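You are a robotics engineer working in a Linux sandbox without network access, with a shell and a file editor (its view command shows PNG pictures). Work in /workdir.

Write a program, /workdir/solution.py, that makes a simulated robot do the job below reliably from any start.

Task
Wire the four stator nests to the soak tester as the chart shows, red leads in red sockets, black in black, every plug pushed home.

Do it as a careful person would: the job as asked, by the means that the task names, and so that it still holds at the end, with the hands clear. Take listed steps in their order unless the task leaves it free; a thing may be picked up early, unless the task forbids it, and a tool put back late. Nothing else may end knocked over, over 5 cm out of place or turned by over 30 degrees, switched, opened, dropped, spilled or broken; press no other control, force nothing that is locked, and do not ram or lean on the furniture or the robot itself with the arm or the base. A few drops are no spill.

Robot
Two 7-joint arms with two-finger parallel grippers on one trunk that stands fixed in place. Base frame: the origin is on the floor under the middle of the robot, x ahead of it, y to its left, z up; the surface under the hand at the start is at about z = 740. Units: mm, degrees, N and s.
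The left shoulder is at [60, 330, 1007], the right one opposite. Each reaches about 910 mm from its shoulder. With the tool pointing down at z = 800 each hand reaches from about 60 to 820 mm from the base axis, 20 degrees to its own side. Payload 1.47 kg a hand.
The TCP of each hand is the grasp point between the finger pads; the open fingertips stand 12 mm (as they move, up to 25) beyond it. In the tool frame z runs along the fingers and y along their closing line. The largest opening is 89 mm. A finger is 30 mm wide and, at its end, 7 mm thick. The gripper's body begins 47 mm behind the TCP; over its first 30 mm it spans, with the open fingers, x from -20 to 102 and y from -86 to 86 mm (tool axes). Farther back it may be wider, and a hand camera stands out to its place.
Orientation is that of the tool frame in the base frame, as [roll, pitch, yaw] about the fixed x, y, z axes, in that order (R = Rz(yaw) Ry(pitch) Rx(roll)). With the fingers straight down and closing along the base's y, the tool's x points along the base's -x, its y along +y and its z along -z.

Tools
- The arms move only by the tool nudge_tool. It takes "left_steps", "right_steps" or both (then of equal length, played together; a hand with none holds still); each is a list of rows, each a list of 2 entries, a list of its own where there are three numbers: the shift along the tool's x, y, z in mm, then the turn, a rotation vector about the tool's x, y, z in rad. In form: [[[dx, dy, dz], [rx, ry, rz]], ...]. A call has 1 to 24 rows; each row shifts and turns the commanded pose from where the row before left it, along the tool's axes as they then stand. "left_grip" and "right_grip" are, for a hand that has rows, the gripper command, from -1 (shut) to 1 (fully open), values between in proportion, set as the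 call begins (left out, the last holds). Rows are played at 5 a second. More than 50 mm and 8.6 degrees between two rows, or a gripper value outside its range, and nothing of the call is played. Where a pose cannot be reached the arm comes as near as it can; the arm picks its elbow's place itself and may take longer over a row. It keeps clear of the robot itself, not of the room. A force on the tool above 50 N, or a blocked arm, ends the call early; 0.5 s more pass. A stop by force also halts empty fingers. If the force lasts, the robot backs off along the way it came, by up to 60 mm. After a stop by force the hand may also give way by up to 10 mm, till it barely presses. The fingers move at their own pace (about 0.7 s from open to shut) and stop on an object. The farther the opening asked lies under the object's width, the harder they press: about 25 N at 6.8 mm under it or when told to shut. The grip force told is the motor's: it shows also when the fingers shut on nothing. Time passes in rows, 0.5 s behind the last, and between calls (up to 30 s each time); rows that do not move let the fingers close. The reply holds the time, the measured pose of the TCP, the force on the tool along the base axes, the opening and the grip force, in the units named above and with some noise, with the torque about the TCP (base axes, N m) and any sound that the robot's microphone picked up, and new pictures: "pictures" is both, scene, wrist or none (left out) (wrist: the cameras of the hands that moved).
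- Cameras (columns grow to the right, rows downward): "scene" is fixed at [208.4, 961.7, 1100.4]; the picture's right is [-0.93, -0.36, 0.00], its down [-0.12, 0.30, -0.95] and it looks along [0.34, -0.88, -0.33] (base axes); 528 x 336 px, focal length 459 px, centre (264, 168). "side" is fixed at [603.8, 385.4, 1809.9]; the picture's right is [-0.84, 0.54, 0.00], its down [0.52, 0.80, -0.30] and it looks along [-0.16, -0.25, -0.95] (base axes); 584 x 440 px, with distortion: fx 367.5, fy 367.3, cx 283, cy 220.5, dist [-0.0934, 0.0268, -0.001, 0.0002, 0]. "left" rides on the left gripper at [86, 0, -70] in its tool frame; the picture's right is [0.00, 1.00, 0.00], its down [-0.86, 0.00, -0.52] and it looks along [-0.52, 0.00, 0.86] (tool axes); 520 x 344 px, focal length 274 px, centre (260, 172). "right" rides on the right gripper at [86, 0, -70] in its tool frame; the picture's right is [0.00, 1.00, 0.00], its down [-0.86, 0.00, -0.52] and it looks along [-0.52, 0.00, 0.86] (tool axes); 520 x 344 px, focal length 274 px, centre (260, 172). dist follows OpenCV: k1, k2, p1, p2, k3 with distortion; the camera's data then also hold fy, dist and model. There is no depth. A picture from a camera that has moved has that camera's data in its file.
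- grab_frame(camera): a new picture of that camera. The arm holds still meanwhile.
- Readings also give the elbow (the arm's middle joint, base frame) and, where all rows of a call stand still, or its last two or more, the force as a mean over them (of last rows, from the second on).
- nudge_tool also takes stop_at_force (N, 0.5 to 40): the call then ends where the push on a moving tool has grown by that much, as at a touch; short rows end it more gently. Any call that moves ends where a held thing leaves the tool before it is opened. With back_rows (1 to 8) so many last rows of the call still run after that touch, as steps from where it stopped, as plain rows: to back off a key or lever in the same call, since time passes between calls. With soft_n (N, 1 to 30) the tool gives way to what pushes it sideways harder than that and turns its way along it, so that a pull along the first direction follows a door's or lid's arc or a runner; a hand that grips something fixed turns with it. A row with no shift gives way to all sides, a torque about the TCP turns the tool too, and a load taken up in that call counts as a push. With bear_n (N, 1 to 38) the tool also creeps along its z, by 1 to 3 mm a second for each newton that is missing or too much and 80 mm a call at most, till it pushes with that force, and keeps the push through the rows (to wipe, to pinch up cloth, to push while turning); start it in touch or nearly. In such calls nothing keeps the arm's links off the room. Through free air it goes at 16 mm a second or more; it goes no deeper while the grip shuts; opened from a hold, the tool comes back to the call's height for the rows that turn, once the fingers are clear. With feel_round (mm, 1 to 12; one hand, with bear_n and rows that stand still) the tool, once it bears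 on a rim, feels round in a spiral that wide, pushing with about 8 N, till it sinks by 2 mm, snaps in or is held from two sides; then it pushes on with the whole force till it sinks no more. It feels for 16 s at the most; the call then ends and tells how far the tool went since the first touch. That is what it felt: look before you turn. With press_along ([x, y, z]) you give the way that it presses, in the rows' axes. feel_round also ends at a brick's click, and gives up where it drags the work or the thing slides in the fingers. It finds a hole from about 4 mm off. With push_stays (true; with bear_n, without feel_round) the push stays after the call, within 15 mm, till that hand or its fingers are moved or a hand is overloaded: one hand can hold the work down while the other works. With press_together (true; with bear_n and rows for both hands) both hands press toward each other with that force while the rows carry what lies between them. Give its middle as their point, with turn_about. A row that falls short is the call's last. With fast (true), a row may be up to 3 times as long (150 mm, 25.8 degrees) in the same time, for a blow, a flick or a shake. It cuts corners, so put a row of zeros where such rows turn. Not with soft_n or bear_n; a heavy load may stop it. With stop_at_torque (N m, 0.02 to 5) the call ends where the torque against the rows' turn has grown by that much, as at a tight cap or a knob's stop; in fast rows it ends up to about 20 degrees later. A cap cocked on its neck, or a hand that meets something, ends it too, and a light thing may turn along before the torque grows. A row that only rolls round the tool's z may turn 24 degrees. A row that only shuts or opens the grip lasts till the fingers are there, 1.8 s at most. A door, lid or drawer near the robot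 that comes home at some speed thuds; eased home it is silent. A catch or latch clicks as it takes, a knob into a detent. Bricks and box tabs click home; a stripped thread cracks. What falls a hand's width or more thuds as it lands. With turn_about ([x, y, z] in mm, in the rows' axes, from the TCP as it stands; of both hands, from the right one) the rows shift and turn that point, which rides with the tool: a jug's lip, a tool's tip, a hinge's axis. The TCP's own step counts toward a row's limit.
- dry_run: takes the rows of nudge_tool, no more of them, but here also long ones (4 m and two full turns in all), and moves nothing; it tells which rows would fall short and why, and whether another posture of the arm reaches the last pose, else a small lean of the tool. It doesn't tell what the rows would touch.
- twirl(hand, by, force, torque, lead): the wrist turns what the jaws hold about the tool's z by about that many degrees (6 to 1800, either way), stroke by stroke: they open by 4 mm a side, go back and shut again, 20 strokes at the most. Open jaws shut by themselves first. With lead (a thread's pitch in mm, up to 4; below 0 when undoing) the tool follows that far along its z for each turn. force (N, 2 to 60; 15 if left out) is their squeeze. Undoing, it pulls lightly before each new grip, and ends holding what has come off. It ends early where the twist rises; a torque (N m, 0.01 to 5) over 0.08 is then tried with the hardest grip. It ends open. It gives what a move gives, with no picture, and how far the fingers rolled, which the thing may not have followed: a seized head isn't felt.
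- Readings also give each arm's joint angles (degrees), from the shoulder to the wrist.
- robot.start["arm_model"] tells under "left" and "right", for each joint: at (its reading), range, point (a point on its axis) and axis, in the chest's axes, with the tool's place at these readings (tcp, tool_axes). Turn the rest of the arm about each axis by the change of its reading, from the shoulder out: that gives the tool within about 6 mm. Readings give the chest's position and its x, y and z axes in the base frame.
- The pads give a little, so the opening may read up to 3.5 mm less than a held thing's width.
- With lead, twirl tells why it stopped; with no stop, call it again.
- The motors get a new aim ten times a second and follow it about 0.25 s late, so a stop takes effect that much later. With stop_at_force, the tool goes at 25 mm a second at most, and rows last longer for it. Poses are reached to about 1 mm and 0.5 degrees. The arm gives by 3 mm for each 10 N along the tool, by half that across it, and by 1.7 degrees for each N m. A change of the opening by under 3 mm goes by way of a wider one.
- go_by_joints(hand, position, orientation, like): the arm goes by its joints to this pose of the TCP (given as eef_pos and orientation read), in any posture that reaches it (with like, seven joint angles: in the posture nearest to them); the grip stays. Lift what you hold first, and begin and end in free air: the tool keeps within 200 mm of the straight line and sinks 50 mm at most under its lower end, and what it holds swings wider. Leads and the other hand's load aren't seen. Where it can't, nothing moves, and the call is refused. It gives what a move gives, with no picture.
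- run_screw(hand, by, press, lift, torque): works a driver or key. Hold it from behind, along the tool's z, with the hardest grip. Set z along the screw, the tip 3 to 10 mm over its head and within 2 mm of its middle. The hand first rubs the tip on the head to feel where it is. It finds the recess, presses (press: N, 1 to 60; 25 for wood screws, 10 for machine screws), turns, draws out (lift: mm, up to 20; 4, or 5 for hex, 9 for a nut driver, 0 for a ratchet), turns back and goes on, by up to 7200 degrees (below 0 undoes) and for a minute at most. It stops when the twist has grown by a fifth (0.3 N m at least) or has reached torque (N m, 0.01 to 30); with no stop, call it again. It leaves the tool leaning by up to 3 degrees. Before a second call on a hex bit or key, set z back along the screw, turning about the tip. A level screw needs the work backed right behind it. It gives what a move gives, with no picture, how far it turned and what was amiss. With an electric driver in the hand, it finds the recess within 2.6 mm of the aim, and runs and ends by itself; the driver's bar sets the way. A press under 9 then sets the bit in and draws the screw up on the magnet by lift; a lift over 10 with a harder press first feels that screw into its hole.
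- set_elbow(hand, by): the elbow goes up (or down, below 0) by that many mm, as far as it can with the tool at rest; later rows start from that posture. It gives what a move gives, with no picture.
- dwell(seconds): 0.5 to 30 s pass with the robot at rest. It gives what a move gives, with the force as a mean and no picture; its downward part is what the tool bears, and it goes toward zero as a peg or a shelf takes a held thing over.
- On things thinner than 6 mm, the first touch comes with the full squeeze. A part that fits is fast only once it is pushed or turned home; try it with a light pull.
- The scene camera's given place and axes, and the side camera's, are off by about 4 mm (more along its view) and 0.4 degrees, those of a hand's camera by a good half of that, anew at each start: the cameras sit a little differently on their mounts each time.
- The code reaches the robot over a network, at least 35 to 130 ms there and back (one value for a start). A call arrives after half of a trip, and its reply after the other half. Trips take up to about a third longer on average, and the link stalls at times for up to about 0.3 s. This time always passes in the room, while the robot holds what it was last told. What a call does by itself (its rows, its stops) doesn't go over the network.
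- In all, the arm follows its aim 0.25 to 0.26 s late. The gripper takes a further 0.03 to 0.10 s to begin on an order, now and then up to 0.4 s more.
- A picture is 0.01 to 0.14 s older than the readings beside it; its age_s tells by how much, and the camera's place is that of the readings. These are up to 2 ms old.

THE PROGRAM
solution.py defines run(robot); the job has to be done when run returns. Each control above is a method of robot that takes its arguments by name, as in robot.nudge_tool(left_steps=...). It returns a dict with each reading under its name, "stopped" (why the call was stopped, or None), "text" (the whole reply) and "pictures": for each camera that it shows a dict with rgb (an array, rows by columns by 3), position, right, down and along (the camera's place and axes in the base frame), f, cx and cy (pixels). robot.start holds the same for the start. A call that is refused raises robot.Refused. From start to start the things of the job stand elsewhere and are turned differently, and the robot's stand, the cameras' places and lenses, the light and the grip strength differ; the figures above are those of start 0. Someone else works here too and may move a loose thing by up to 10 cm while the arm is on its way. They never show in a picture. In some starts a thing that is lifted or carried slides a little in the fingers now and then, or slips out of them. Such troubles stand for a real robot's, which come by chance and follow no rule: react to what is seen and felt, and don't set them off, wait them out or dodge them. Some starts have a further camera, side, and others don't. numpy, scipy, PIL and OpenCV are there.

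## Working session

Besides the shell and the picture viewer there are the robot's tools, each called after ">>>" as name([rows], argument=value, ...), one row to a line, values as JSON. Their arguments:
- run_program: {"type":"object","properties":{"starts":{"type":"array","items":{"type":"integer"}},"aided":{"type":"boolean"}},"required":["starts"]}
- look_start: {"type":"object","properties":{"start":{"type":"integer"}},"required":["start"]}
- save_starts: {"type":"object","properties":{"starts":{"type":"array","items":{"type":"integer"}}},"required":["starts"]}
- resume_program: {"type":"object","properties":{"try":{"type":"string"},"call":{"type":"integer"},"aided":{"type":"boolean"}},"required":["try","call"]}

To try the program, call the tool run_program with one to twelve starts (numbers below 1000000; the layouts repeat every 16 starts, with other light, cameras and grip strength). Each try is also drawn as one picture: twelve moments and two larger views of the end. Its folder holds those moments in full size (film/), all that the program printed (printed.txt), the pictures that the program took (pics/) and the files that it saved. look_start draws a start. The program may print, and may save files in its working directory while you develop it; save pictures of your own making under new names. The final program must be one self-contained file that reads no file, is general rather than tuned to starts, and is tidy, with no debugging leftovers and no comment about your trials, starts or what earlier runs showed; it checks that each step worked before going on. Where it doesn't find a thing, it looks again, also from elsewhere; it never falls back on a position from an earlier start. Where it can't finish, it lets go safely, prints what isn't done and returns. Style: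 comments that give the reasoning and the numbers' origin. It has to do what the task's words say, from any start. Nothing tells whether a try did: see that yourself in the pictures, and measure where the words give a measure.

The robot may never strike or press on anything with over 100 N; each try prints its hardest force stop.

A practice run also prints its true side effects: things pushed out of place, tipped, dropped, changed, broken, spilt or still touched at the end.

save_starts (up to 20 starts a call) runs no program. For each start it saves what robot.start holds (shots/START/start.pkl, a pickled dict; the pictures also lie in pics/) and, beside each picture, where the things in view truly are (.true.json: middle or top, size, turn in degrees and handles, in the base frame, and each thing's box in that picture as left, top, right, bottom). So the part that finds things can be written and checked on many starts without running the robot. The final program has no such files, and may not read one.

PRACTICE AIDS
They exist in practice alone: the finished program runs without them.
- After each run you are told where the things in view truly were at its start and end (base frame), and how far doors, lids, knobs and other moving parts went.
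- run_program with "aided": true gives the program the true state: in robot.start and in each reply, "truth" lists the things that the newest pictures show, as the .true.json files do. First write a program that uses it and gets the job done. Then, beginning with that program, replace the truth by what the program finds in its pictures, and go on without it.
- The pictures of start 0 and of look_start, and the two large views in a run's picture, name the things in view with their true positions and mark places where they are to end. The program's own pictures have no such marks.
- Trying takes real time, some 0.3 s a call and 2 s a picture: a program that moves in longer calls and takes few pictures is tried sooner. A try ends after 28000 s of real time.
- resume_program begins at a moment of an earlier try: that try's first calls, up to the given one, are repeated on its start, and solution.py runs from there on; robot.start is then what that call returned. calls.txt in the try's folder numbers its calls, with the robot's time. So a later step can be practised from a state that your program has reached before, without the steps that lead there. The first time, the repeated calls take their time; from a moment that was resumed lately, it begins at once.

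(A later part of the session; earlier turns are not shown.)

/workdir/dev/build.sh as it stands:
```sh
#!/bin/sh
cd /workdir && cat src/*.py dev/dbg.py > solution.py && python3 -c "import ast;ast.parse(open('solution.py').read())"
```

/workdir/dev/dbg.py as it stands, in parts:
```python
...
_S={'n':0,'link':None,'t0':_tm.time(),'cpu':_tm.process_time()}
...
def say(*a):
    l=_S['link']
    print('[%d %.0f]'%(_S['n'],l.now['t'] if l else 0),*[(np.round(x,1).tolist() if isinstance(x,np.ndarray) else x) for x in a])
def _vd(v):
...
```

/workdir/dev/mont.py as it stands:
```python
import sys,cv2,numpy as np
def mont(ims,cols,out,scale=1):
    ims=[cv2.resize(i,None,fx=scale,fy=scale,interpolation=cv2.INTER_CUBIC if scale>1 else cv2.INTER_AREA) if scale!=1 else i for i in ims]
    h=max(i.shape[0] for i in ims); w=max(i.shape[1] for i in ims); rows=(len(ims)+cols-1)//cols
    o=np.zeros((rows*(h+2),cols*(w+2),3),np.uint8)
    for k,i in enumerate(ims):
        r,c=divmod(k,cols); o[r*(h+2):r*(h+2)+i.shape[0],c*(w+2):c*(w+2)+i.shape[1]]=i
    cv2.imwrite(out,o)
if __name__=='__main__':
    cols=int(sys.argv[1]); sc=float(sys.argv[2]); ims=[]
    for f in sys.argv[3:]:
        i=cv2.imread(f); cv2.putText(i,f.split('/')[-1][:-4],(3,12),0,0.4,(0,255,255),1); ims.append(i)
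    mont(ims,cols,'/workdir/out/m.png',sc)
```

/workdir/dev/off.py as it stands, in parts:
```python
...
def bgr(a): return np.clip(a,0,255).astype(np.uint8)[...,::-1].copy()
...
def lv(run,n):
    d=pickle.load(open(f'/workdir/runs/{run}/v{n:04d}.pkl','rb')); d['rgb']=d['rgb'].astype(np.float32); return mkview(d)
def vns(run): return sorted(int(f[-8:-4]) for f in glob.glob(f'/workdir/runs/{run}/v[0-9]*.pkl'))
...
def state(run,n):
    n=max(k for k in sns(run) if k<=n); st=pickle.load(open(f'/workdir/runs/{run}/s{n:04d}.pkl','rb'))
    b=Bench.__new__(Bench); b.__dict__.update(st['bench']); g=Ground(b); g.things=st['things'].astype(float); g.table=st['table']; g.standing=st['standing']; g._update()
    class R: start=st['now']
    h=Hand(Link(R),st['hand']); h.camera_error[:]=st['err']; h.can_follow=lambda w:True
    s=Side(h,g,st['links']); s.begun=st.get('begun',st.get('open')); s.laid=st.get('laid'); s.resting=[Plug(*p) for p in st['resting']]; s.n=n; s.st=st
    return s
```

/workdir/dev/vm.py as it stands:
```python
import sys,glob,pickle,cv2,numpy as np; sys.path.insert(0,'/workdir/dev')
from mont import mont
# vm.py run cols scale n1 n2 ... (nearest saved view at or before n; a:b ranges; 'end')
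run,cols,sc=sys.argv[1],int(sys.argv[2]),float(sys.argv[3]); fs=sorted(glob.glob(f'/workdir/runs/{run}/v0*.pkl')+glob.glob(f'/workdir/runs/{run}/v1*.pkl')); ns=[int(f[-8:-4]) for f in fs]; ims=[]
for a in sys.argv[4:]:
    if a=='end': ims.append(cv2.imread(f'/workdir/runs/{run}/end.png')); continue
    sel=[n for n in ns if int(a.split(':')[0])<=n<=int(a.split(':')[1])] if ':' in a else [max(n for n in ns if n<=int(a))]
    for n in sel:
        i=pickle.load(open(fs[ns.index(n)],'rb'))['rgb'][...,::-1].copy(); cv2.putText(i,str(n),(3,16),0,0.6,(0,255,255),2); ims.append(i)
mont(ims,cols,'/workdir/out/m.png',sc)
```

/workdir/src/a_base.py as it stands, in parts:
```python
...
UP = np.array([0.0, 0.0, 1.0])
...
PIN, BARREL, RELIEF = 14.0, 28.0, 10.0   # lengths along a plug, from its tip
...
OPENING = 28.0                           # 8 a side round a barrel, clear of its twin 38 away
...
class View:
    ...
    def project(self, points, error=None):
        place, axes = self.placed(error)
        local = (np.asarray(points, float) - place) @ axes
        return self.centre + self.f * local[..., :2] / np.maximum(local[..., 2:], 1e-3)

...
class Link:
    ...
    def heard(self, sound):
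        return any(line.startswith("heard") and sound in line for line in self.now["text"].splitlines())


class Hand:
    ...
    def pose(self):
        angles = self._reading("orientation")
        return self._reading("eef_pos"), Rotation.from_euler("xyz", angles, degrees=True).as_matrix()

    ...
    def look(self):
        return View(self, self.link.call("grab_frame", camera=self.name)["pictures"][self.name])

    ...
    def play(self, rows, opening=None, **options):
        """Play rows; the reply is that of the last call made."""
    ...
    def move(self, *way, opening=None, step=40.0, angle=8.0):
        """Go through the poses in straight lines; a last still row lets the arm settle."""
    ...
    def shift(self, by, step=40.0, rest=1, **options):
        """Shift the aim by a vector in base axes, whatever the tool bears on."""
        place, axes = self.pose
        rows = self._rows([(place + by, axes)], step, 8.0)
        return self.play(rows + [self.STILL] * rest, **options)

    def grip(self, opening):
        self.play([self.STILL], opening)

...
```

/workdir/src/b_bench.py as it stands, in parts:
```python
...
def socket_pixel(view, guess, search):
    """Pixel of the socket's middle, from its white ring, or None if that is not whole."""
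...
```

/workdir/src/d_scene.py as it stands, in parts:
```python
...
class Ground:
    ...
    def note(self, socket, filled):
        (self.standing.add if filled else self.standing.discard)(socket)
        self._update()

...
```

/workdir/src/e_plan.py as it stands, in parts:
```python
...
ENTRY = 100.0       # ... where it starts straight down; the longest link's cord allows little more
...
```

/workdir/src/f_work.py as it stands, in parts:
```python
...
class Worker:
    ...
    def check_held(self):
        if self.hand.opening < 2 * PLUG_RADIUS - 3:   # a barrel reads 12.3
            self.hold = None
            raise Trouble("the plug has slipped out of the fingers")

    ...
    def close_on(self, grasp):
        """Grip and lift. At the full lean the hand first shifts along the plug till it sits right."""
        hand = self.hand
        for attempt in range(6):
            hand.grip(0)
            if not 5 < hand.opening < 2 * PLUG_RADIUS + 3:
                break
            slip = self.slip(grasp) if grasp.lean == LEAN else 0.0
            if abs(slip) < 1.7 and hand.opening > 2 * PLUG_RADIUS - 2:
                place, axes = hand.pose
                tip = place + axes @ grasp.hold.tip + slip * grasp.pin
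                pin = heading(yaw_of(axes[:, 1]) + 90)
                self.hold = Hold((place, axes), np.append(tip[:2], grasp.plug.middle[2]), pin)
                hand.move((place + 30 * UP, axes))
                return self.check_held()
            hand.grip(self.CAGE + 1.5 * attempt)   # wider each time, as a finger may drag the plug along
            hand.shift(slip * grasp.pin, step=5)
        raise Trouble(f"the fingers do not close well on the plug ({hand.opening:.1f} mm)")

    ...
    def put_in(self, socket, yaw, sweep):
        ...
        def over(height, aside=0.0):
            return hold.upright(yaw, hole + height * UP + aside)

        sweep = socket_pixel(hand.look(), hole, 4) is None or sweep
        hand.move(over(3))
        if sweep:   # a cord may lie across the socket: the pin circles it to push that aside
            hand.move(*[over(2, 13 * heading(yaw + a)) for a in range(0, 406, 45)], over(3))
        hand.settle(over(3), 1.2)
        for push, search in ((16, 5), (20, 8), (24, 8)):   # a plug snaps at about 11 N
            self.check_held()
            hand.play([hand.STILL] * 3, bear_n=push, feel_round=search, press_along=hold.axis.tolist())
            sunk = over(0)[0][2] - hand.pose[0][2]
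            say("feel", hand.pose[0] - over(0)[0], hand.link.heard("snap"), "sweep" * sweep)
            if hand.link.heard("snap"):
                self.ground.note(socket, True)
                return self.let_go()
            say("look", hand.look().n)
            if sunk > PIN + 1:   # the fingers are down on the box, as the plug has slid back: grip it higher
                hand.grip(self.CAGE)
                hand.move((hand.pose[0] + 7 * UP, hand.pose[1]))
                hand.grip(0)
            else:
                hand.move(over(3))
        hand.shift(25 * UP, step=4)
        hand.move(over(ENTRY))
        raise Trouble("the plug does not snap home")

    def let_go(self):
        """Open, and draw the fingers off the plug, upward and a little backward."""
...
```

View /workdir/out/m.png

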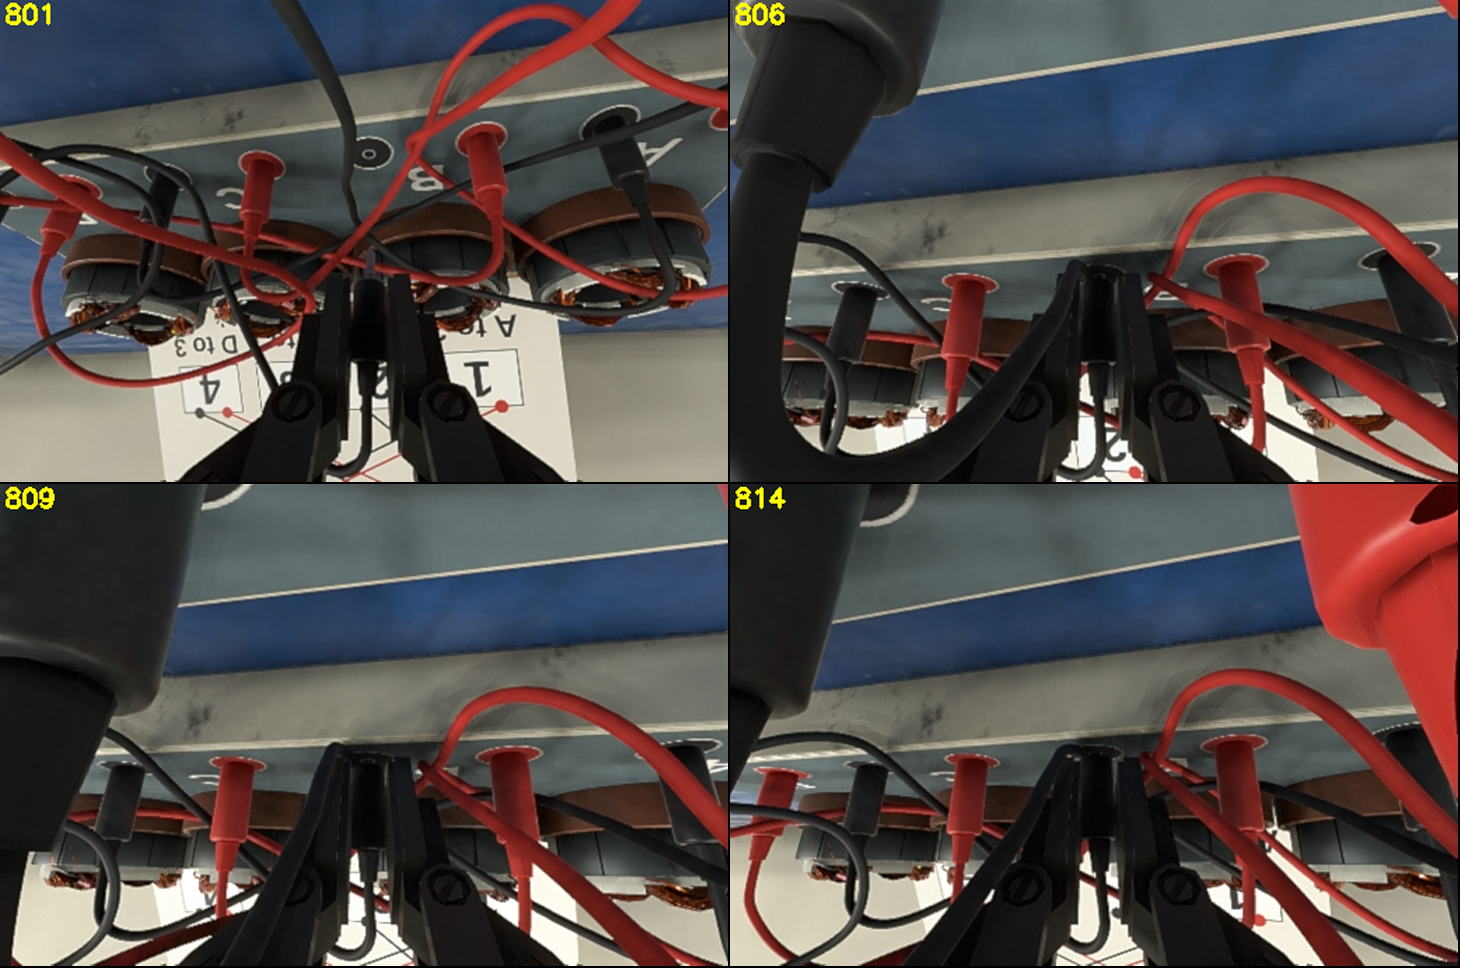

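```bash
cd /workdir && python3 - <<'EOF'
p='src/f_work.py'; s=open(p).read()
a=s.index('        for push, search in ((16, 5)'); b=s.index('        hand.shift(25 * UP, step=4)\n        hand.move(over(ENTRY))')
s=s[:a]+'''        for search in (5, 8, 8):
            self.check_held()
            # A plug snaps home at about 11 N.
            hand.play([hand.STILL] * 3, bear_n=17, feel_round=search, press_along=hold.axis.tolist())
            sunk = over(0)[0][2] - hand.pose[0][2]
            say("feel", hand.pose[0] - over(0)[0], hand.link.heard("snap"), "sweep" * sweep)
            entered = sunk > PIN / 2
            if entered and not hand.link.heard("snap"):
                # The fingers bear on the box, or on a cord under them: grip the plug higher.
                say("look", hand.look().n)
                hand.grip(self.CAGE)
                hand.move(over(7 - sunk))
                hand.grip(0)
                hand.shift(-12 * UP, step=2, stop_at_force=22)
                say("push", hand.pose[0] - over(0)[0], hand.link.heard("snap"))
            if hand.link.heard("snap"):
                self.ground.note(socket, True)
                return self.let_go()
            say("look", hand.look().n)
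            if entered:
                break
            hand.move(over(3))
'''+s[b:]
s=s.replace("if abs(slip) < 1.7 and hand","if -1.8 < slip < 2.2 and hand")
s=s.replace("hand.grip(self.CAGE + 1.5 * attempt)   # wider each time, as a finger may drag the plug along","hand.grip(min(self.CAGE + 3 * attempt, OPENING))   # wider each time: a finger may drag the plug along")
open(p,'w').write(s)
p='dev/dbg.py'; s=open(p).read()
s=s.replace("""    print('[%d %.0f]'%(_S['n'],l.now['t'] if l else 0),*[(np.round(x,1).tolist() if isinstance(x,np.ndarray) else x) for x in a])""","""    with open('say.txt','a') as f: print('[%d %.0f]'%(_S['n'],l.now['t'] if l else 0),*[(np.round(x,1).tolist() if isinstance(x,np.ndarray) else x) for x in a],file=f)""")
open(p,'w').write(s)
EOF
cat dev/pp.py; grep -n "printed.txt" dev/*.py | cut -c1-120
```

```text
import sys,re
# compact print of a run's printed.txt; -q: only the unusual lines; optional call range
q='-q' in sys.argv; A=[a for a in sys.argv[1:] if a!='-q']
runs=[a for a in A if not a.isdigit()]; R=[int(a) for a in A if a.isdigit()] or [0,99999]
for run in runs:
    lines=[]; cur=['',False]; lines.append(cur)
    def new(t,odd=False):
        global cur; cur=[t,odd]; lines.append(cur)
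    def add(t,odd=False): cur[0]+=t; cur[1]|=odd
    for l in open(f'/workdir/runs/{run}/printed.txt'):
        l=l.rstrip().replace('np.float64','').replace('.0,',',').replace('.0]',']').replace('60.0','60').replace('the commanded pose is now the measured one','').replace(', ',',')
        m=re.match(r'\[(\d+) (\d+)\] (\S+)(.*)',l)
        if not m:
            if not l.startswith((' ','left hand:','right hand:','TRUTH','the chart says A to 2,B to 4,C to 1,D to 3')): new(l[:160],True)
            continue
        n,t,k,r=m.groups()
        if not R[0]<=int(n)<=R[1]: continue
        v=[float(x) for x in re.findall(r'-?\d[\d.]*',r)]
        if k=='close':
            if abs(v[0])+abs(v[1])>5 or abs(v[3])>8 or v[4]<0.6: add(' close'+r,True)
        elif k=='touch':
            if abs(v[0])>1.5: add(' touch'+r,True)
        elif k=='slip': add(' s%g'%v[0]+('(c%g)'%v[1] if v[1]<0.3 else '')+('/%g'%v[2] if abs(v[2]-12.3)>0.7 else ''),abs(v[0])>5 or v[1]<0.3 or cur[0].count(' s')>2)
        elif k in('TAKE','FETCH'): new(f'{n} {k}'+r.replace(' 60 0 ',' ').replace(' cl 0.0 ',' ').removesuffix(' cl 0.0')[:150]+getattr(sys,'_l','')); sys._l=''
        elif k in('TROUBLE','PULL','!!'): new(f'{n} {k}'+r[:170],True)
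        elif k=='loose':
            if r.count('(')!=1: new(f'{n} loose'+r,True)
            else: sys._l=' d%d/%d'%(v[0],v[1])
        elif k=='SPREAD': add(' SP'+r.split(' top')[0])
        elif k=='CARRY': add(' >'+r[:-2].replace('.0','').replace(' psi',''))
        elif k=='feel': add(f' f{n}'+r.replace('True','ok').rstrip(),'True' not in r or max(abs(v[0]),abs(v[1]))>2.5 or v[2]<-18)
        elif k!='look': add(f' {k}'+r,True)
    print('==',run); print('\n'.join(t for t,odd in lines if t and (odd or not q)))
dev/pp.py:2:# compact print of a run's printed.txt; -q: only the unusual lines; optional call range
dev/pp.py:10:    for l in open(f'/workdir/runs/{run}/printed.txt'):
dev/t14.py:5:        for l in open(f'/workdir/runs/{run}/printed.txt'):
dev/t17.py:5:        for l in open(f'/workdir/runs/{run}/printed.txt'):
```

```bash
cd /workdir && sed -i "s|for l in open(f'/workdir/runs/{run}/printed.txt'):|for l in open(f'/workdir/runs/{run}/say.txt' if __import__('os').path.exists(f'/workdir/runs/{run}/say.txt') else f'/workdir/runs/{run}/printed.txt'):|" dev/pp.py dev/t17.py && sed -i 's/v\[1\]<0.3/v[1]<1.0/g' dev/pp.py && sh dev/build.sh && cp -r src old/src_v3 && df -h /workdir | tail -1 && du -sh runs
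```

```text
/dev/vda        252G  2.4G   79G   3% /
987M	runs
```

>>> run_program(starts=[18,19,20,21])

```text
start 18: the program ran to its end; ended at 1067 s after 819 calls; force stops 0; side effects: none; picture: runs/015_start18/film.png
truly, at the start (base frame, mm): red lead middle [532.0, 361.0, 743.0]; red plug middle [472.0, 270.0, 746.0], turned -18.0 degrees; red plug middle [507.0, 255.0, 746.0], turned 92.0 degrees; black lead middle [503.0, -434.0, 743.0]; black plug middle [473.0, -329.0, 746.0], turned 0.0 degrees; black plug middle [510.0, -325.0, 746.0], turned -166.0 degrees; red lead middle [598.0, -437.0, 743.0]; red plug middle [574.0, -330.0, 746.0], turned -171.0 degrees; red plug middle [612.0, -328.0, 746.0], turned -143.0 degrees; black lead middle [613.0, 367.0, 743.0]; black plug middle [575.0, 265.0, 746.0], turned 162.0 degrees; black plug middle [612.0, 258.0, 746.0], turned -1.0 degrees; red lead middle [692.0, 365.0, 743.0]; red plug middle [661.0, 260.0, 746.0], turned -1.0 degrees; red plug middle [698.0, 256.0, 746.0], turned 109.0 degrees; black lead middle [696.0, -415.0, 743.0]
truly, at the end (base frame, mm): red lead middle [622.0, 43.0, 798.0]; red plug middle [667.0, -53.0, 782.0], turned 149.0 degrees; red plug middle [554.0, 143.0, 782.0], turned -172.0 degrees; black lead middle [601.0, -60.0, 810.0]; black plug middle [629.0, 111.0, 749.0], turned 41.0 degrees; black plug middle [554.0, -199.0, 782.0], turned 172.0 degrees; red lead middle [623.0, -54.0, 806.0]; red plug middle [667.0, 45.0, 782.0], turned -160.0 degrees; red plug middle [554.0, -151.0, 782.0], turned 158.0 degrees; black lead middle [616.0, -6.0, 792.0]; black plug middle [667.0, -101.0, 782.0], turned 164.0 degrees; black plug middle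 [554.0, 95.0, 782.0], turned -170.0 degrees; red lead middle [628.0, 63.0, 795.0]; red plug middle [554.0, 45.0, 782.0], turned 116.0 degrees; red plug middle [667.0, 143.0, 782.0], turned 147.0 degrees; black lead middle [636.0, -115.0, 808.0]
the chart says A to 2, B to 4, C to 1, D to 3
socket black 4 has lost its plug
right hand: the right hand was stopped: stopped in row 10 (right hand): the held thing left the tool; the commanded pose is now the measured one
right hand: no plug that is wanted is seen within reach
right hand: no plug that is wanted is seen within reach
right hand: no plug that is wanted is seen within reach
right hand: no plug that is wanted is seen within reach
right hand: no plug that is wanted is seen within reach
right hand: no plug that is wanted is seen within reach
right hand: no plug that is wanted is seen within reach
right hand: no plug that is wanted is seen within reach
right hand: no plug that is wanted is seen within reach
right hand: no plug that is wanted is seen within reach
right hand: no plug that is wanted is seen within reach
right hand: no plug that is wanted is seen within reach
right hand: no plug that is wanted is seen within reach
not done: black 4 to black B
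real 2047 s, cpu 110

start 19: the program ran to its end; ended at 938 s after 644 calls; force stops 0; side effects: none; picture: runs/015_start19/film.png
truly, at the start (base frame, mm): red lead middle [375.0, 479.0, 743.0]; red plug middle [344.0, 374.0, 746.0], turned -1.0 degrees; red plug middle [382.0, 369.0, 746.0], turned 109.0 degrees; black lead middle [353.0, -278.0, 743.0]; black plug middle [364.0, -169.0, 746.0], turned -22.0 degrees; black plug middle [400.0, -179.0, 746.0], turned 173.0 degrees; red lead middle [487.0, -318.0, 743.0]; red plug middle [454.0, -215.0, 746.0], turned -165.0 degrees; red plug middle [491.0, -209.0, 746.0], turned -137.0 degrees; black lead middle [513.0, 481.0, 743.0]; black plug middle [445.0, 395.0, 746.0], turned 138.0 degrees; black plug middle [479.0, 378.0, 746.0], turned 135.0 degrees; red lead middle [575.0, 474.0, 744.0]; red plug middle [562.0, 363.0, 746.0], turned 0.0 degrees; red plug middle [601.0, 369.0, 746.0], turned 6.0 degrees; black lead middle [580.0, -292.0, 743.0]
truly, at the end (base frame, mm): red lead middle [529.0, 149.0, 804.0]; red plug middle [567.0, 47.0, 782.0], turned 149.0 degrees; red plug middle [454.0, 243.0, 782.0], turned -172.0 degrees; black lead middle [507.0, 2.0, 823.0]; black plug middle [454.0, -99.0, 782.0], turned 171.0 degrees; black plug middle [567.0, 97.0, 782.0], turned 65.0 degrees; red lead middle [526.0, 39.0, 798.0]; red plug middle [567.0, 145.0, 782.0], turned -125.0 degrees; red plug middle [454.0, -51.0, 782.0], turned 162.0 degrees; black lead middle [527.0, 103.0, 805.0]; black plug middle [567.0, -1.0, 782.0], turned 171.0 degrees; black plug middle [454.0, 195.0, 782.0], turned -178.0 degrees; red lead middle [545.0, 162.0, 809.0]; red plug middle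 [454.0, 145.0, 782.0], turned 105.0 degrees; red plug middle [567.0, 243.0, 782.0], turned 162.0 degrees; black lead middle [526.0, -22.0, 793.0]
the chart says A to 2, B to 4, C to 1, D to 3
all eight leads are wired
real 1840 s, cpu 76

start 20: the program ran to its end; ended at 1074 s after 784 calls; force stops 0; side effects: none; picture: runs/015_start20/film.png
truly, at the start (base frame, mm): red lead middle [454.0, 484.0, 743.0]; red plug middle [424.0, 378.0, 746.0], turned -1.0 degrees; red plug middle [462.0, 375.0, 746.0], turned 109.0 degrees; black lead middle [381.0, -312.0, 742.0]; black plug middle [418.0, -208.0, 746.0], turned 151.0 degrees; black plug middle [451.0, -227.0, 746.0], turned 151.0 degrees; red lead middle [498.0, -319.0, 743.0]; red plug middle [495.0, -210.0, 746.0], turned 178.0 degrees; red plug middle [533.0, -216.0, 746.0], turned -154.0 degrees; black lead middle [525.0, 464.0, 743.0]; black plug middle [510.0, 355.0, 746.0], turned 175.0 degrees; black plug middle [548.0, 357.0, 746.0], turned 12.0 degrees; red lead middle [611.0, 487.0, 745.0]; red plug middle [585.0, 380.0, 746.0], turned 179.0 degrees; red plug middle [623.0, 379.0, 746.0], turned 177.0 degrees; black lead middle [593.0, -316.0, 743.0]
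truly, at the end (base frame, mm): red lead middle [569.0, 141.0, 807.0]; red plug middle [617.0, 47.0, 782.0], turned 147.0 degrees; red plug middle [504.0, 243.0, 782.0], turned -172.0 degrees; black lead middle [578.0, -3.0, 801.0]; black plug middle [617.0, 97.0, 782.0], turned -148.0 degrees; black plug middle [504.0, -99.0, 782.0], turned 169.0 degrees; red lead middle [587.0, 32.0, 820.0]; red plug middle [617.0, 145.0, 782.0], turned -131.0 degrees; red plug middle [504.0, -51.0, 782.0], turned 156.0 degrees; black lead middle [566.0, 93.0, 791.0]; black plug middle [617.0, -1.0, 782.0], turned 158.0 degrees; black plug middle [504.0, 195.0, 782.0], turned -171.0 degrees; red lead middle [600.0, 201.0, 818.0]; red plug middle [617.0, 243.0, 782.0], turned 127.0 degrees; red plug middle [504.0, 145.0, 782.0], turned -48.0 degrees; black lead middle [576.0, -28.0, 796.0]
the chart says A to 2, B to 4, C to 1, D to 3
left hand: the plug cannot be gripped anew there
left hand: a finger comes down on something
right hand: the plug is not where it was seen
all eight leads are wired
real 2218 s, cpu 88

start 21: the program ran to its end; ended at 978 s after 734 calls; force stops 0; side effects: none; picture: runs/015_start21/film.png
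truly, at the start (base frame, mm): red lead middle [532.0, 425.0, 743.0]; red plug middle [505.0, 319.0, 746.0], turned 1.0 degrees; red plug middle [543.0, 316.0, 746.0], turned 111.0 degrees; black lead middle [533.0, -311.0, 743.0]; black plug middle [516.0, -203.0, 746.0], turned -8.0 degrees; black plug middle [554.0, -204.0, 746.0], turned -173.0 degrees; red lead middle [608.0, -325.0, 743.0]; red plug middle [592.0, -217.0, 746.0], turned -175.0 degrees; red plug middle [631.0, -218.0, 746.0], turned -148.0 degrees; black lead middle [609.0, 447.0, 743.0]; black plug middle [604.0, 338.0, 746.0], turned 180.0 degrees; black plug middle [642.0, 343.0, 746.0], turned 17.0 degrees; red lead middle [712.0, 451.0, 743.0]; red plug middle [678.0, 347.0, 746.0], turned -3.0 degrees; red plug middle [716.0, 342.0, 746.0], turned 107.0 degrees; black lead middle [725.0, -323.0, 743.0]
truly, at the end (base frame, mm): red lead middle [678.0, 146.0, 819.0]; red plug middle [717.0, 47.0, 782.0], turned 146.0 degrees; red plug middle [604.0, 243.0, 782.0], turned -171.0 degrees; black lead middle [704.0, -21.0, 813.0]; black plug middle [604.0, -99.0, 782.0], turned 153.0 degrees; black plug middle [717.0, 97.0, 782.0], turned 153.0 degrees; red lead middle [680.0, 41.0, 832.0]; red plug middle [717.0, 145.0, 782.0], turned -151.0 degrees; red plug middle [604.0, -51.0, 782.0], turned 160.0 degrees; black lead middle [699.0, 104.0, 803.0]; black plug middle [604.0, 195.0, 782.0], turned -171.0 degrees; black plug middle [717.0, -1.0, 782.0], turned 24.0 degrees; red lead middle [707.0, 162.0, 809.0]; red plug middle [717.0, 243.0, 782.0], turned 148.0 degrees; red plug middle [604.0, 145.0, 782.0], turned -160.0 degrees; black lead middle [709.0, -19.0, 819.0]
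the chart says A to 2, B to 4, C to 1, D to 3
right hand: the plug cannot be gripped anew there
right hand: a finger comes down on something
right hand: a finger comes down on something
right hand: a finger comes down on something
all eight leads are wired
real 1883 s, cpu 98
```

```bash
cd /workdir && python3 dev/pp.py 015_start18 | cut -c1-220; python3 dev/pp.py -q 015_start19 015_start20 015_start21 | cut -c1-220
```

```text
== 015_start18
57 TAKE [613,260] -101 s-1.25 SP [604,376] 80 286 0.1 > black 1 -170 f78 [-0.3,-0.7,-15.9] ok
89 TAKE [617,348] 100 cl 0.02 d261/31 s-2 s0.25 > black C -170 f110 [0.3,-0.5,-15] ok
121 TAKE [699,257] -96 s-0.25 SP [667,398] 90 256 0.0 > red A 150 f142 [0.4,0.1,-15.5] ok
153 TAKE [682,368] 109 60 -15 d227/33 s1 > red 2 160 f172 [-0.4,-0.2,-15.8] ok
183 TAKE [507,256] -114 s0.25 SP [554,398] 90 256 0.0 > red 1 -170 f203 [-0.1,-0.1,-15.7] ok
214 TAKE [559,368] 125 d226/30 s-0.75 > red C -170 f232 [-0,-0.8,-15.7] ok
243 TAKE [741,287] -92 60 15 cl 0.01 s0.25 SP [667,380] 90 286 -0.4 > black A 170 f264 [-0.8,0.4,-18.3] ok
275 FETCH [685,368] 95 20 0 to [671,363] 90.0 d275/22 s7 s0.25 > black 2 170 f307 [0,-0.8,-16.1] ok
344 TAKE [697,-307] 99 s0.75 SP [667,-484] -90 286 -0.2 > black D -150 f366 [0.3,-0.3,-15.5] ok
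377 TAKE [689,-425] -107 60 15 d228/63 s2.25 s0.25 > black 3 -150 f398 [-0.2,-0.3,-15.7] ok
409 FETCH [752,-296] 88 20 0 to [770,-299] 75.0 s0.75 SP [667,-436] -90 286 -0.3 > red D -150 f438 [0.7,-0.2,-16.1] ok
449 TAKE [690,-413] -100 60 15 d264/32 s0.25 > red 3 -150 f466 [0.1,-0.5,-16.1] ok
477 FETCH [611,-330] 93 20 0 to [590,-339] 120.0 touch 3.9 s2 SP [603,-432] -80 286 -0.1 > red 4 160 f504 [0.3,0.4,-16.3] ok
515 TAKE [609,-404] -100 d260/28 s1 > red B 170 f533 [0.6,0.1,-15.7] ok
544 FETCH [510,-325] 97 20 0 to [530,-319] 75.0 s0.75 SP [554,-484] -90 286 -0.3 > black 4 170 f574 [-0.4,0.4,-16.6] ok
585 TAKE [566,-437] -106 d240/48 s-1.5 > black B 170 f605 [0.4,0.9,-14.2] ok sweep
622 PULL OUT
629 !! heard: pop SP [504,-479] -100 286 -0.3
633 !! heard: thud
633 TROUBLE the right hand was stopped: stopped in row 10 (right hand): the held thing left the tool; 
652 TROUBLE no plug that is wanted is seen within reach
665 TROUBLE no plug that is wanted is seen within reach
678 TROUBLE no plug that is wanted is seen within reach
691 TROUBLE no plug that is wanted is seen within reach
704 TROUBLE no plug that is wanted is seen within reach
717 TROUBLE no plug that is wanted is seen within reach
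726 TROUBLE no plug that is wanted is seen within reach
739 TROUBLE no plug that is wanted is seen within reach
752 TROUBLE no plug that is wanted is seen within reach
765 TROUBLE no plug that is wanted is seen within reach
778 TROUBLE no plug that is wanted is seen within reach
791 TROUBLE no plug that is wanted is seen within reach
804 TROUBLE no plug that is wanted is seen within reach
== 015_start19
513 FETCH [598,-288] -110 20 0 to [590,-299] -75.0 d240/58 s5.25 s5.25 s1.5 > red 3 -160 f552 [-0.4,-0.1,-16.1] ok
== 015_start20
146 FETCH [535,354] 137 20 0 to [541,463] 105.0 d181/110 touch 9.8
164 TROUBLE the plug cannot be gripped anew there
181 TAKE [542,452] 105 cl 0.04 d269/11 close [0.8,1,0] 11 0.56 touch 6.6 close [8.3,4.1,0] -4 0.7 touch 8.2
197 TROUBLE a finger comes down on something
214 PULL OUT
221 !! heard: pop SP [666,475] 80 286 -0.1 > black A -160 f232 [-0.5,-0.6,-15.6] ok sweep
332 FETCH [637,306] 93 0 15 cl 0.01 to [581,443] 105.0 touch 1.8 s5.25 s3 s3.5 s3.5 s1.25 SP [474,489] 120 286 0.0 > red A 150 f379 [-0.3,-0,-16] ok
694 TROUBLE the plug is not where it was seen
711 loose [] of 0 0
711 PULL OUT
718 !! heard: pop SP [553,-332] -80 286 -0.3 > red 4 150 f730 [-0.3,0.8,-14.7] ok sweep
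== 015_start21
455 FETCH [630,-221] 88 20 0 to [600,-219] 105.0 touch 11.8
468 TROUBLE the plug cannot be gripped anew there
556 TAKE [608,-218] 96 60 30 cl 0.42 touch 8.8 touch 9.3
571 TROUBLE a finger comes down on something
590 TAKE [592,-219] 87 60 -30 cl 0.44 touch 8.6 touch 9.4
605 TROUBLE a finger comes down on something
622 FETCH [608,-219] 98 40 30 cl 0.42 to [600,-219] 105.0 touch 5.1 touch 4.7
639 TROUBLE a finger comes down on something
656 TAKE [608,-219] 98 60 30 cl 0.39 s5.25 s1.5 SP [701,-319] -70 286 0.0 > red 4 170 f679 [-0.1,0.3,-18.1] ok
```

```bash
cd /workdir && python3 - <<'EOF'
import cv2,numpy as np
ims=[cv2.imread(f'runs/015_start{n}/end.png') for n in (18,19,20,21)]
cv2.imwrite('out/m.png',np.vstack(ims))
EOF
```

```text
(no output)
```

View /workdir/out/m.png

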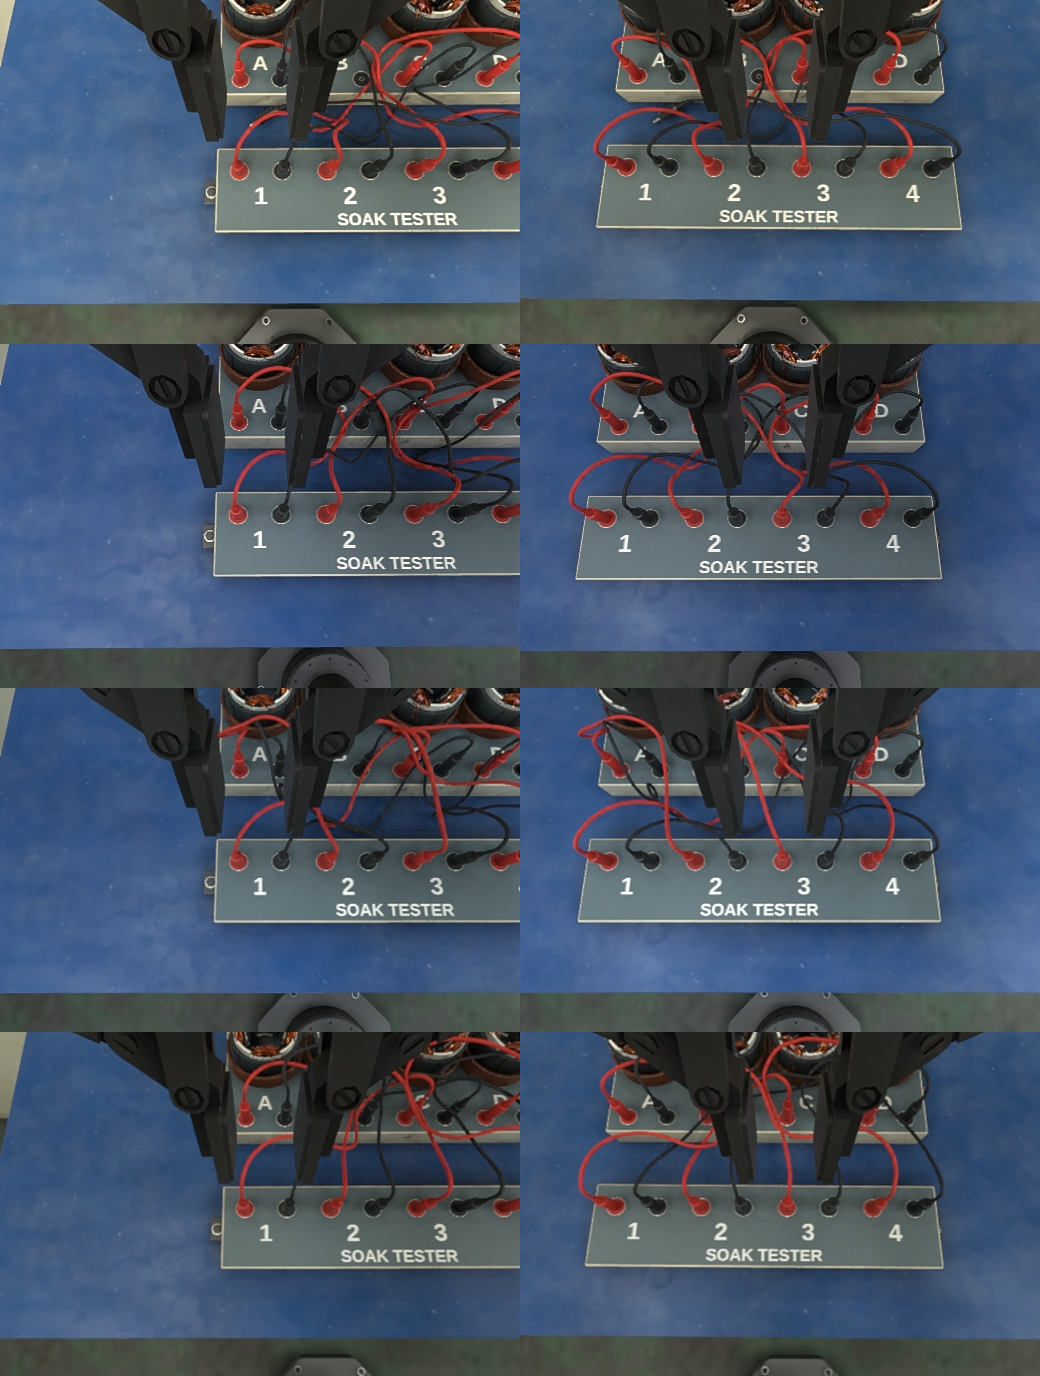

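```bash
cd /workdir && cat > dev/t18.py <<'EOF'
exec(open('/workdir/dev/off.py').read())
run='015_start18'; s=state(run,600); ns=[n for n in vns(run) if 605<n<616]; print(ns)
ims=[]
for n in ns[:2]:
    v=lv(run,n); im=bgr(v.rgb)
    for r in (0,1):
        for c in range(8):
            p=socket_pixel(v,s.bench.sockets[r,c],3)
            if p is not None: print(n,r,c,p,v.project(s.bench.sockets[r,c]))
    ims.append(cv2.resize(im,None,fx=2,fy=2))
cv2.imwrite('out/m.png',np.vstack(ims))
EOF
python3 dev/t18.py
```

```text
[613]
```

View /workdir/out/m.png

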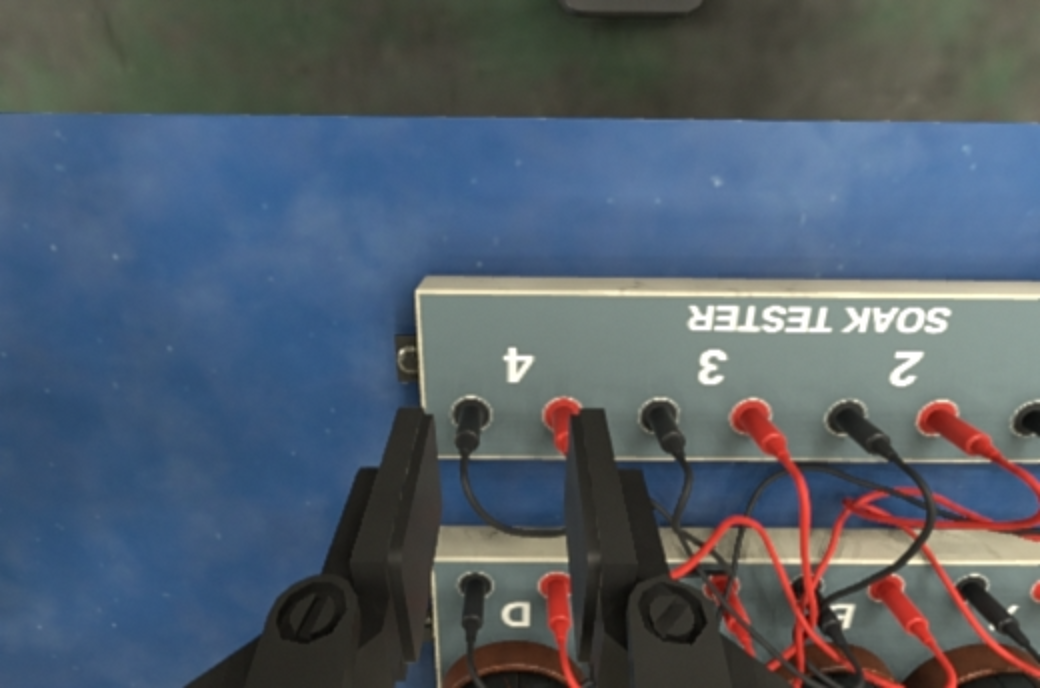

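```bash
cd /workdir && sed -i 's/605<n<616/613<n<620/; s/ns\[:2\]/ns[:1]/' dev/t18.py && python3 dev/t18.py
```

```text
[616, 619]
616 0 7 [ 91.96 207.86] [ 93.01 207.69]
```

View /workdir/out/m.png

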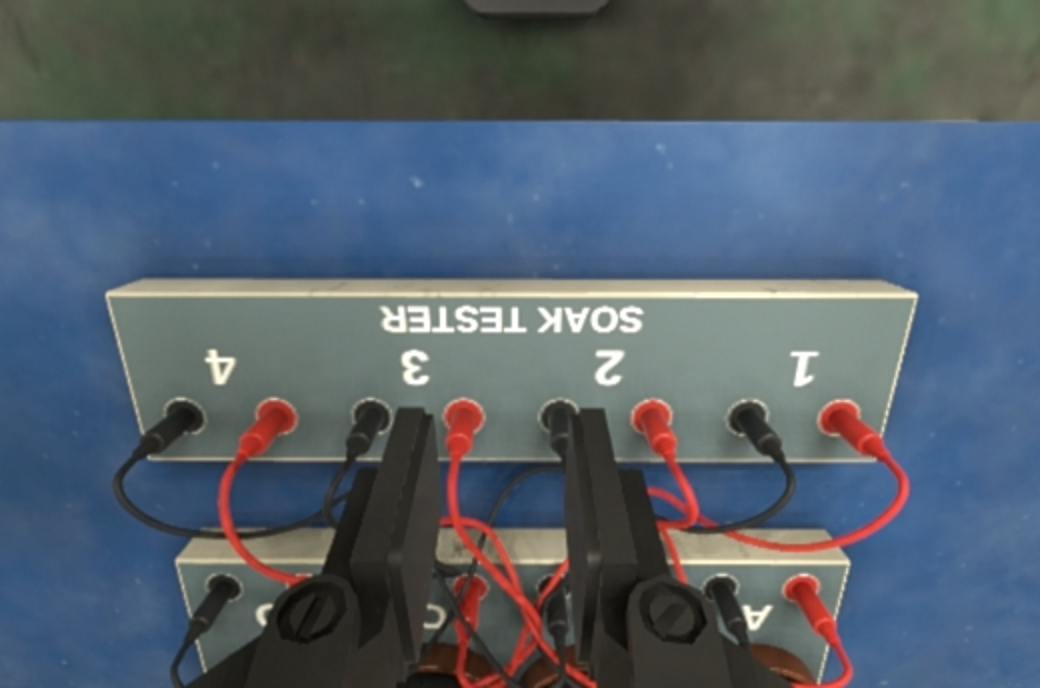

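```bash
cd /workdir && python3 -c "
exec(open('/workdir/dev/off.py').read())
print([n for n in vns('015_start20') if 135<n<215], [n for n in vns('015_start20') if 660<n<715])"; python3 dev/pp.py 015_start20 100 260 | cut -c1-250;  python3 dev/pp.py 015_start20 640 760 | cut -c1-250; python3 dev/vm.py 015_start20 3 0.95 139:200
```

```text
[143, 146, 151, 172, 175, 178, 181, 185, 192, 205, 208, 211, 214] [663, 669, 677, 687, 690, 694, 702, 705, 708, 711]
== 015_start20
 f104 [-0,-0.9,-15.1] ok
115 TAKE [685,387] -56 s-0.75 SP [519,463] 110 286 0.2 > black A 160 f135 [-0.1,-0.1,-15.6] ok
146 FETCH [535,354] 137 20 0 to [541,463] 105.0 d181/110 touch 9.8
164 TROUBLE the plug cannot be gripped anew there
181 TAKE [542,452] 105 cl 0.04 d269/11 close [0.8,1,0] 11 0.56 touch 6.6 close [8.3,4.1,0] -4 0.7 touch 8.2
197 TROUBLE a finger comes down on something
214 PULL OUT
221 !! heard: pop SP [666,475] 80 286 -0.1 > black A -160 f232 [-0.5,-0.6,-15.6] ok sweep
243 TAKE [603,420] 92 60 -15 d227/84 s0.75 > black 2 160 f260 [0.1,-0.1,-15.7] ok
== 015_start20
 > black B 170 f648 [0.1,0.5,-14.8] ok sweep
659 TAKE [532,-218] 82 60 15 s-0.25 SP [504,-336] -90 286 -0.4 > red 4 -180 f679 [0.1,-0.1,-15.6] ok
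690 TAKE [477,-273] -119 60 -15 cl 0.01 d225/68
694 TROUBLE the plug is not where it was seen
711 loose [] of 0 0
711 PULL OUT
718 !! heard: pop SP [553,-332] -80 286 -0.3 > red 4 150 f730 [-0.3,0.8,-14.7] ok sweep
741 TAKE [546,-300] -97 d253/33 s0.25 > red B 170 f759 [0.2,0.8,-15.6] ok
```

View /workdir/out/m.png

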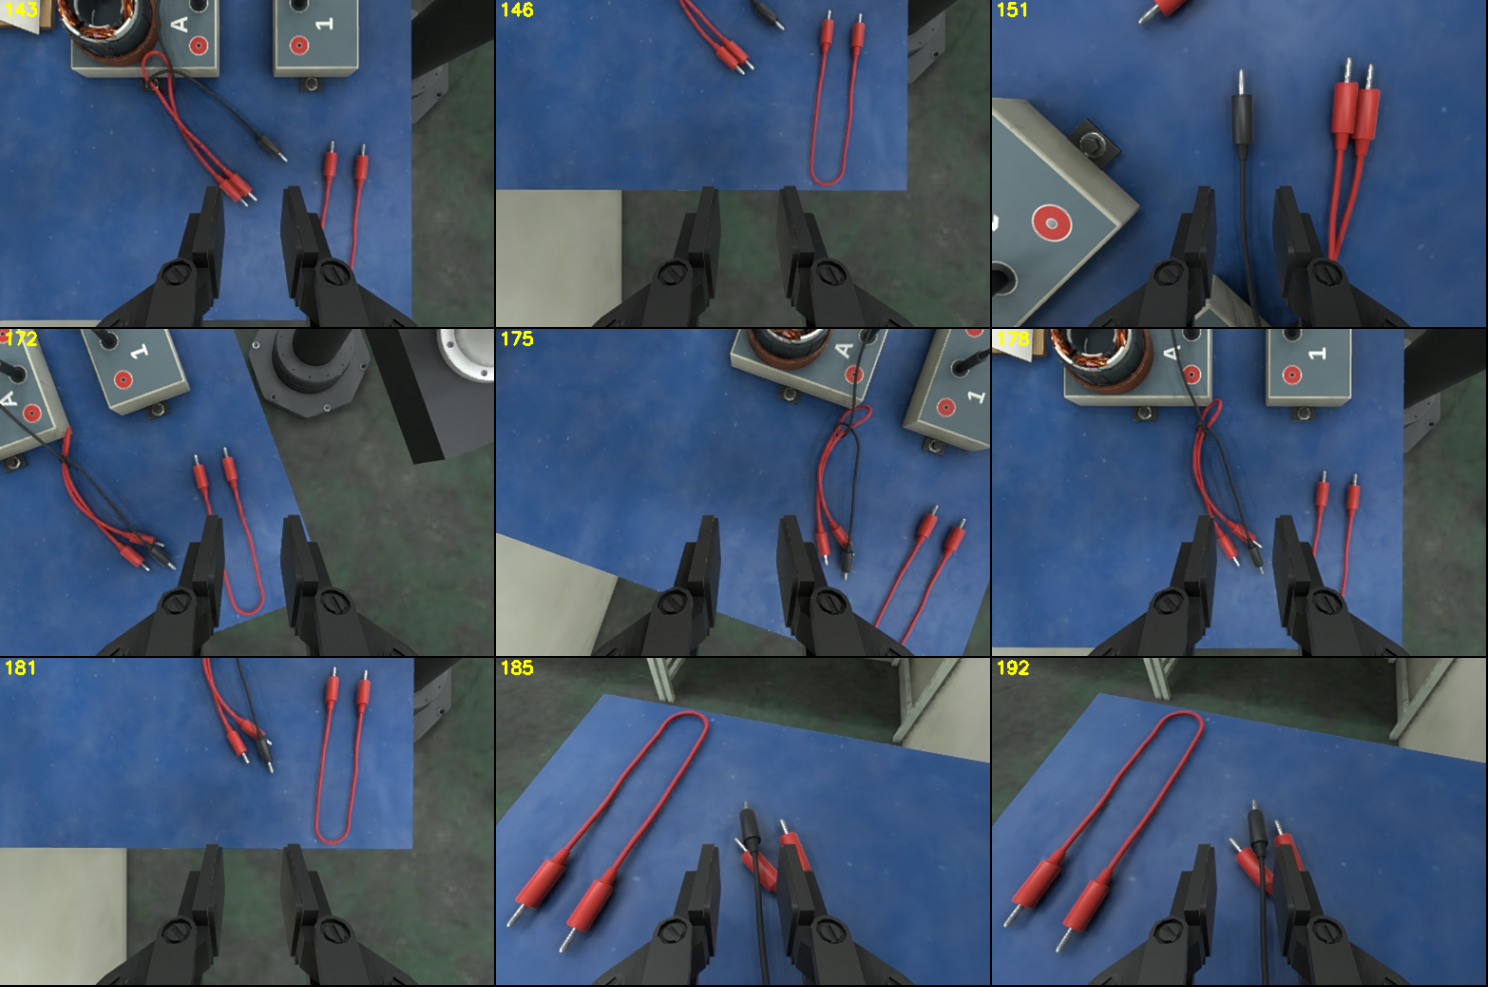

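```bash
cd /workdir && python3 dev/vm.py 015_start20 3 0.95 687 690 694 702 705 708
```

```text
(no output)
```

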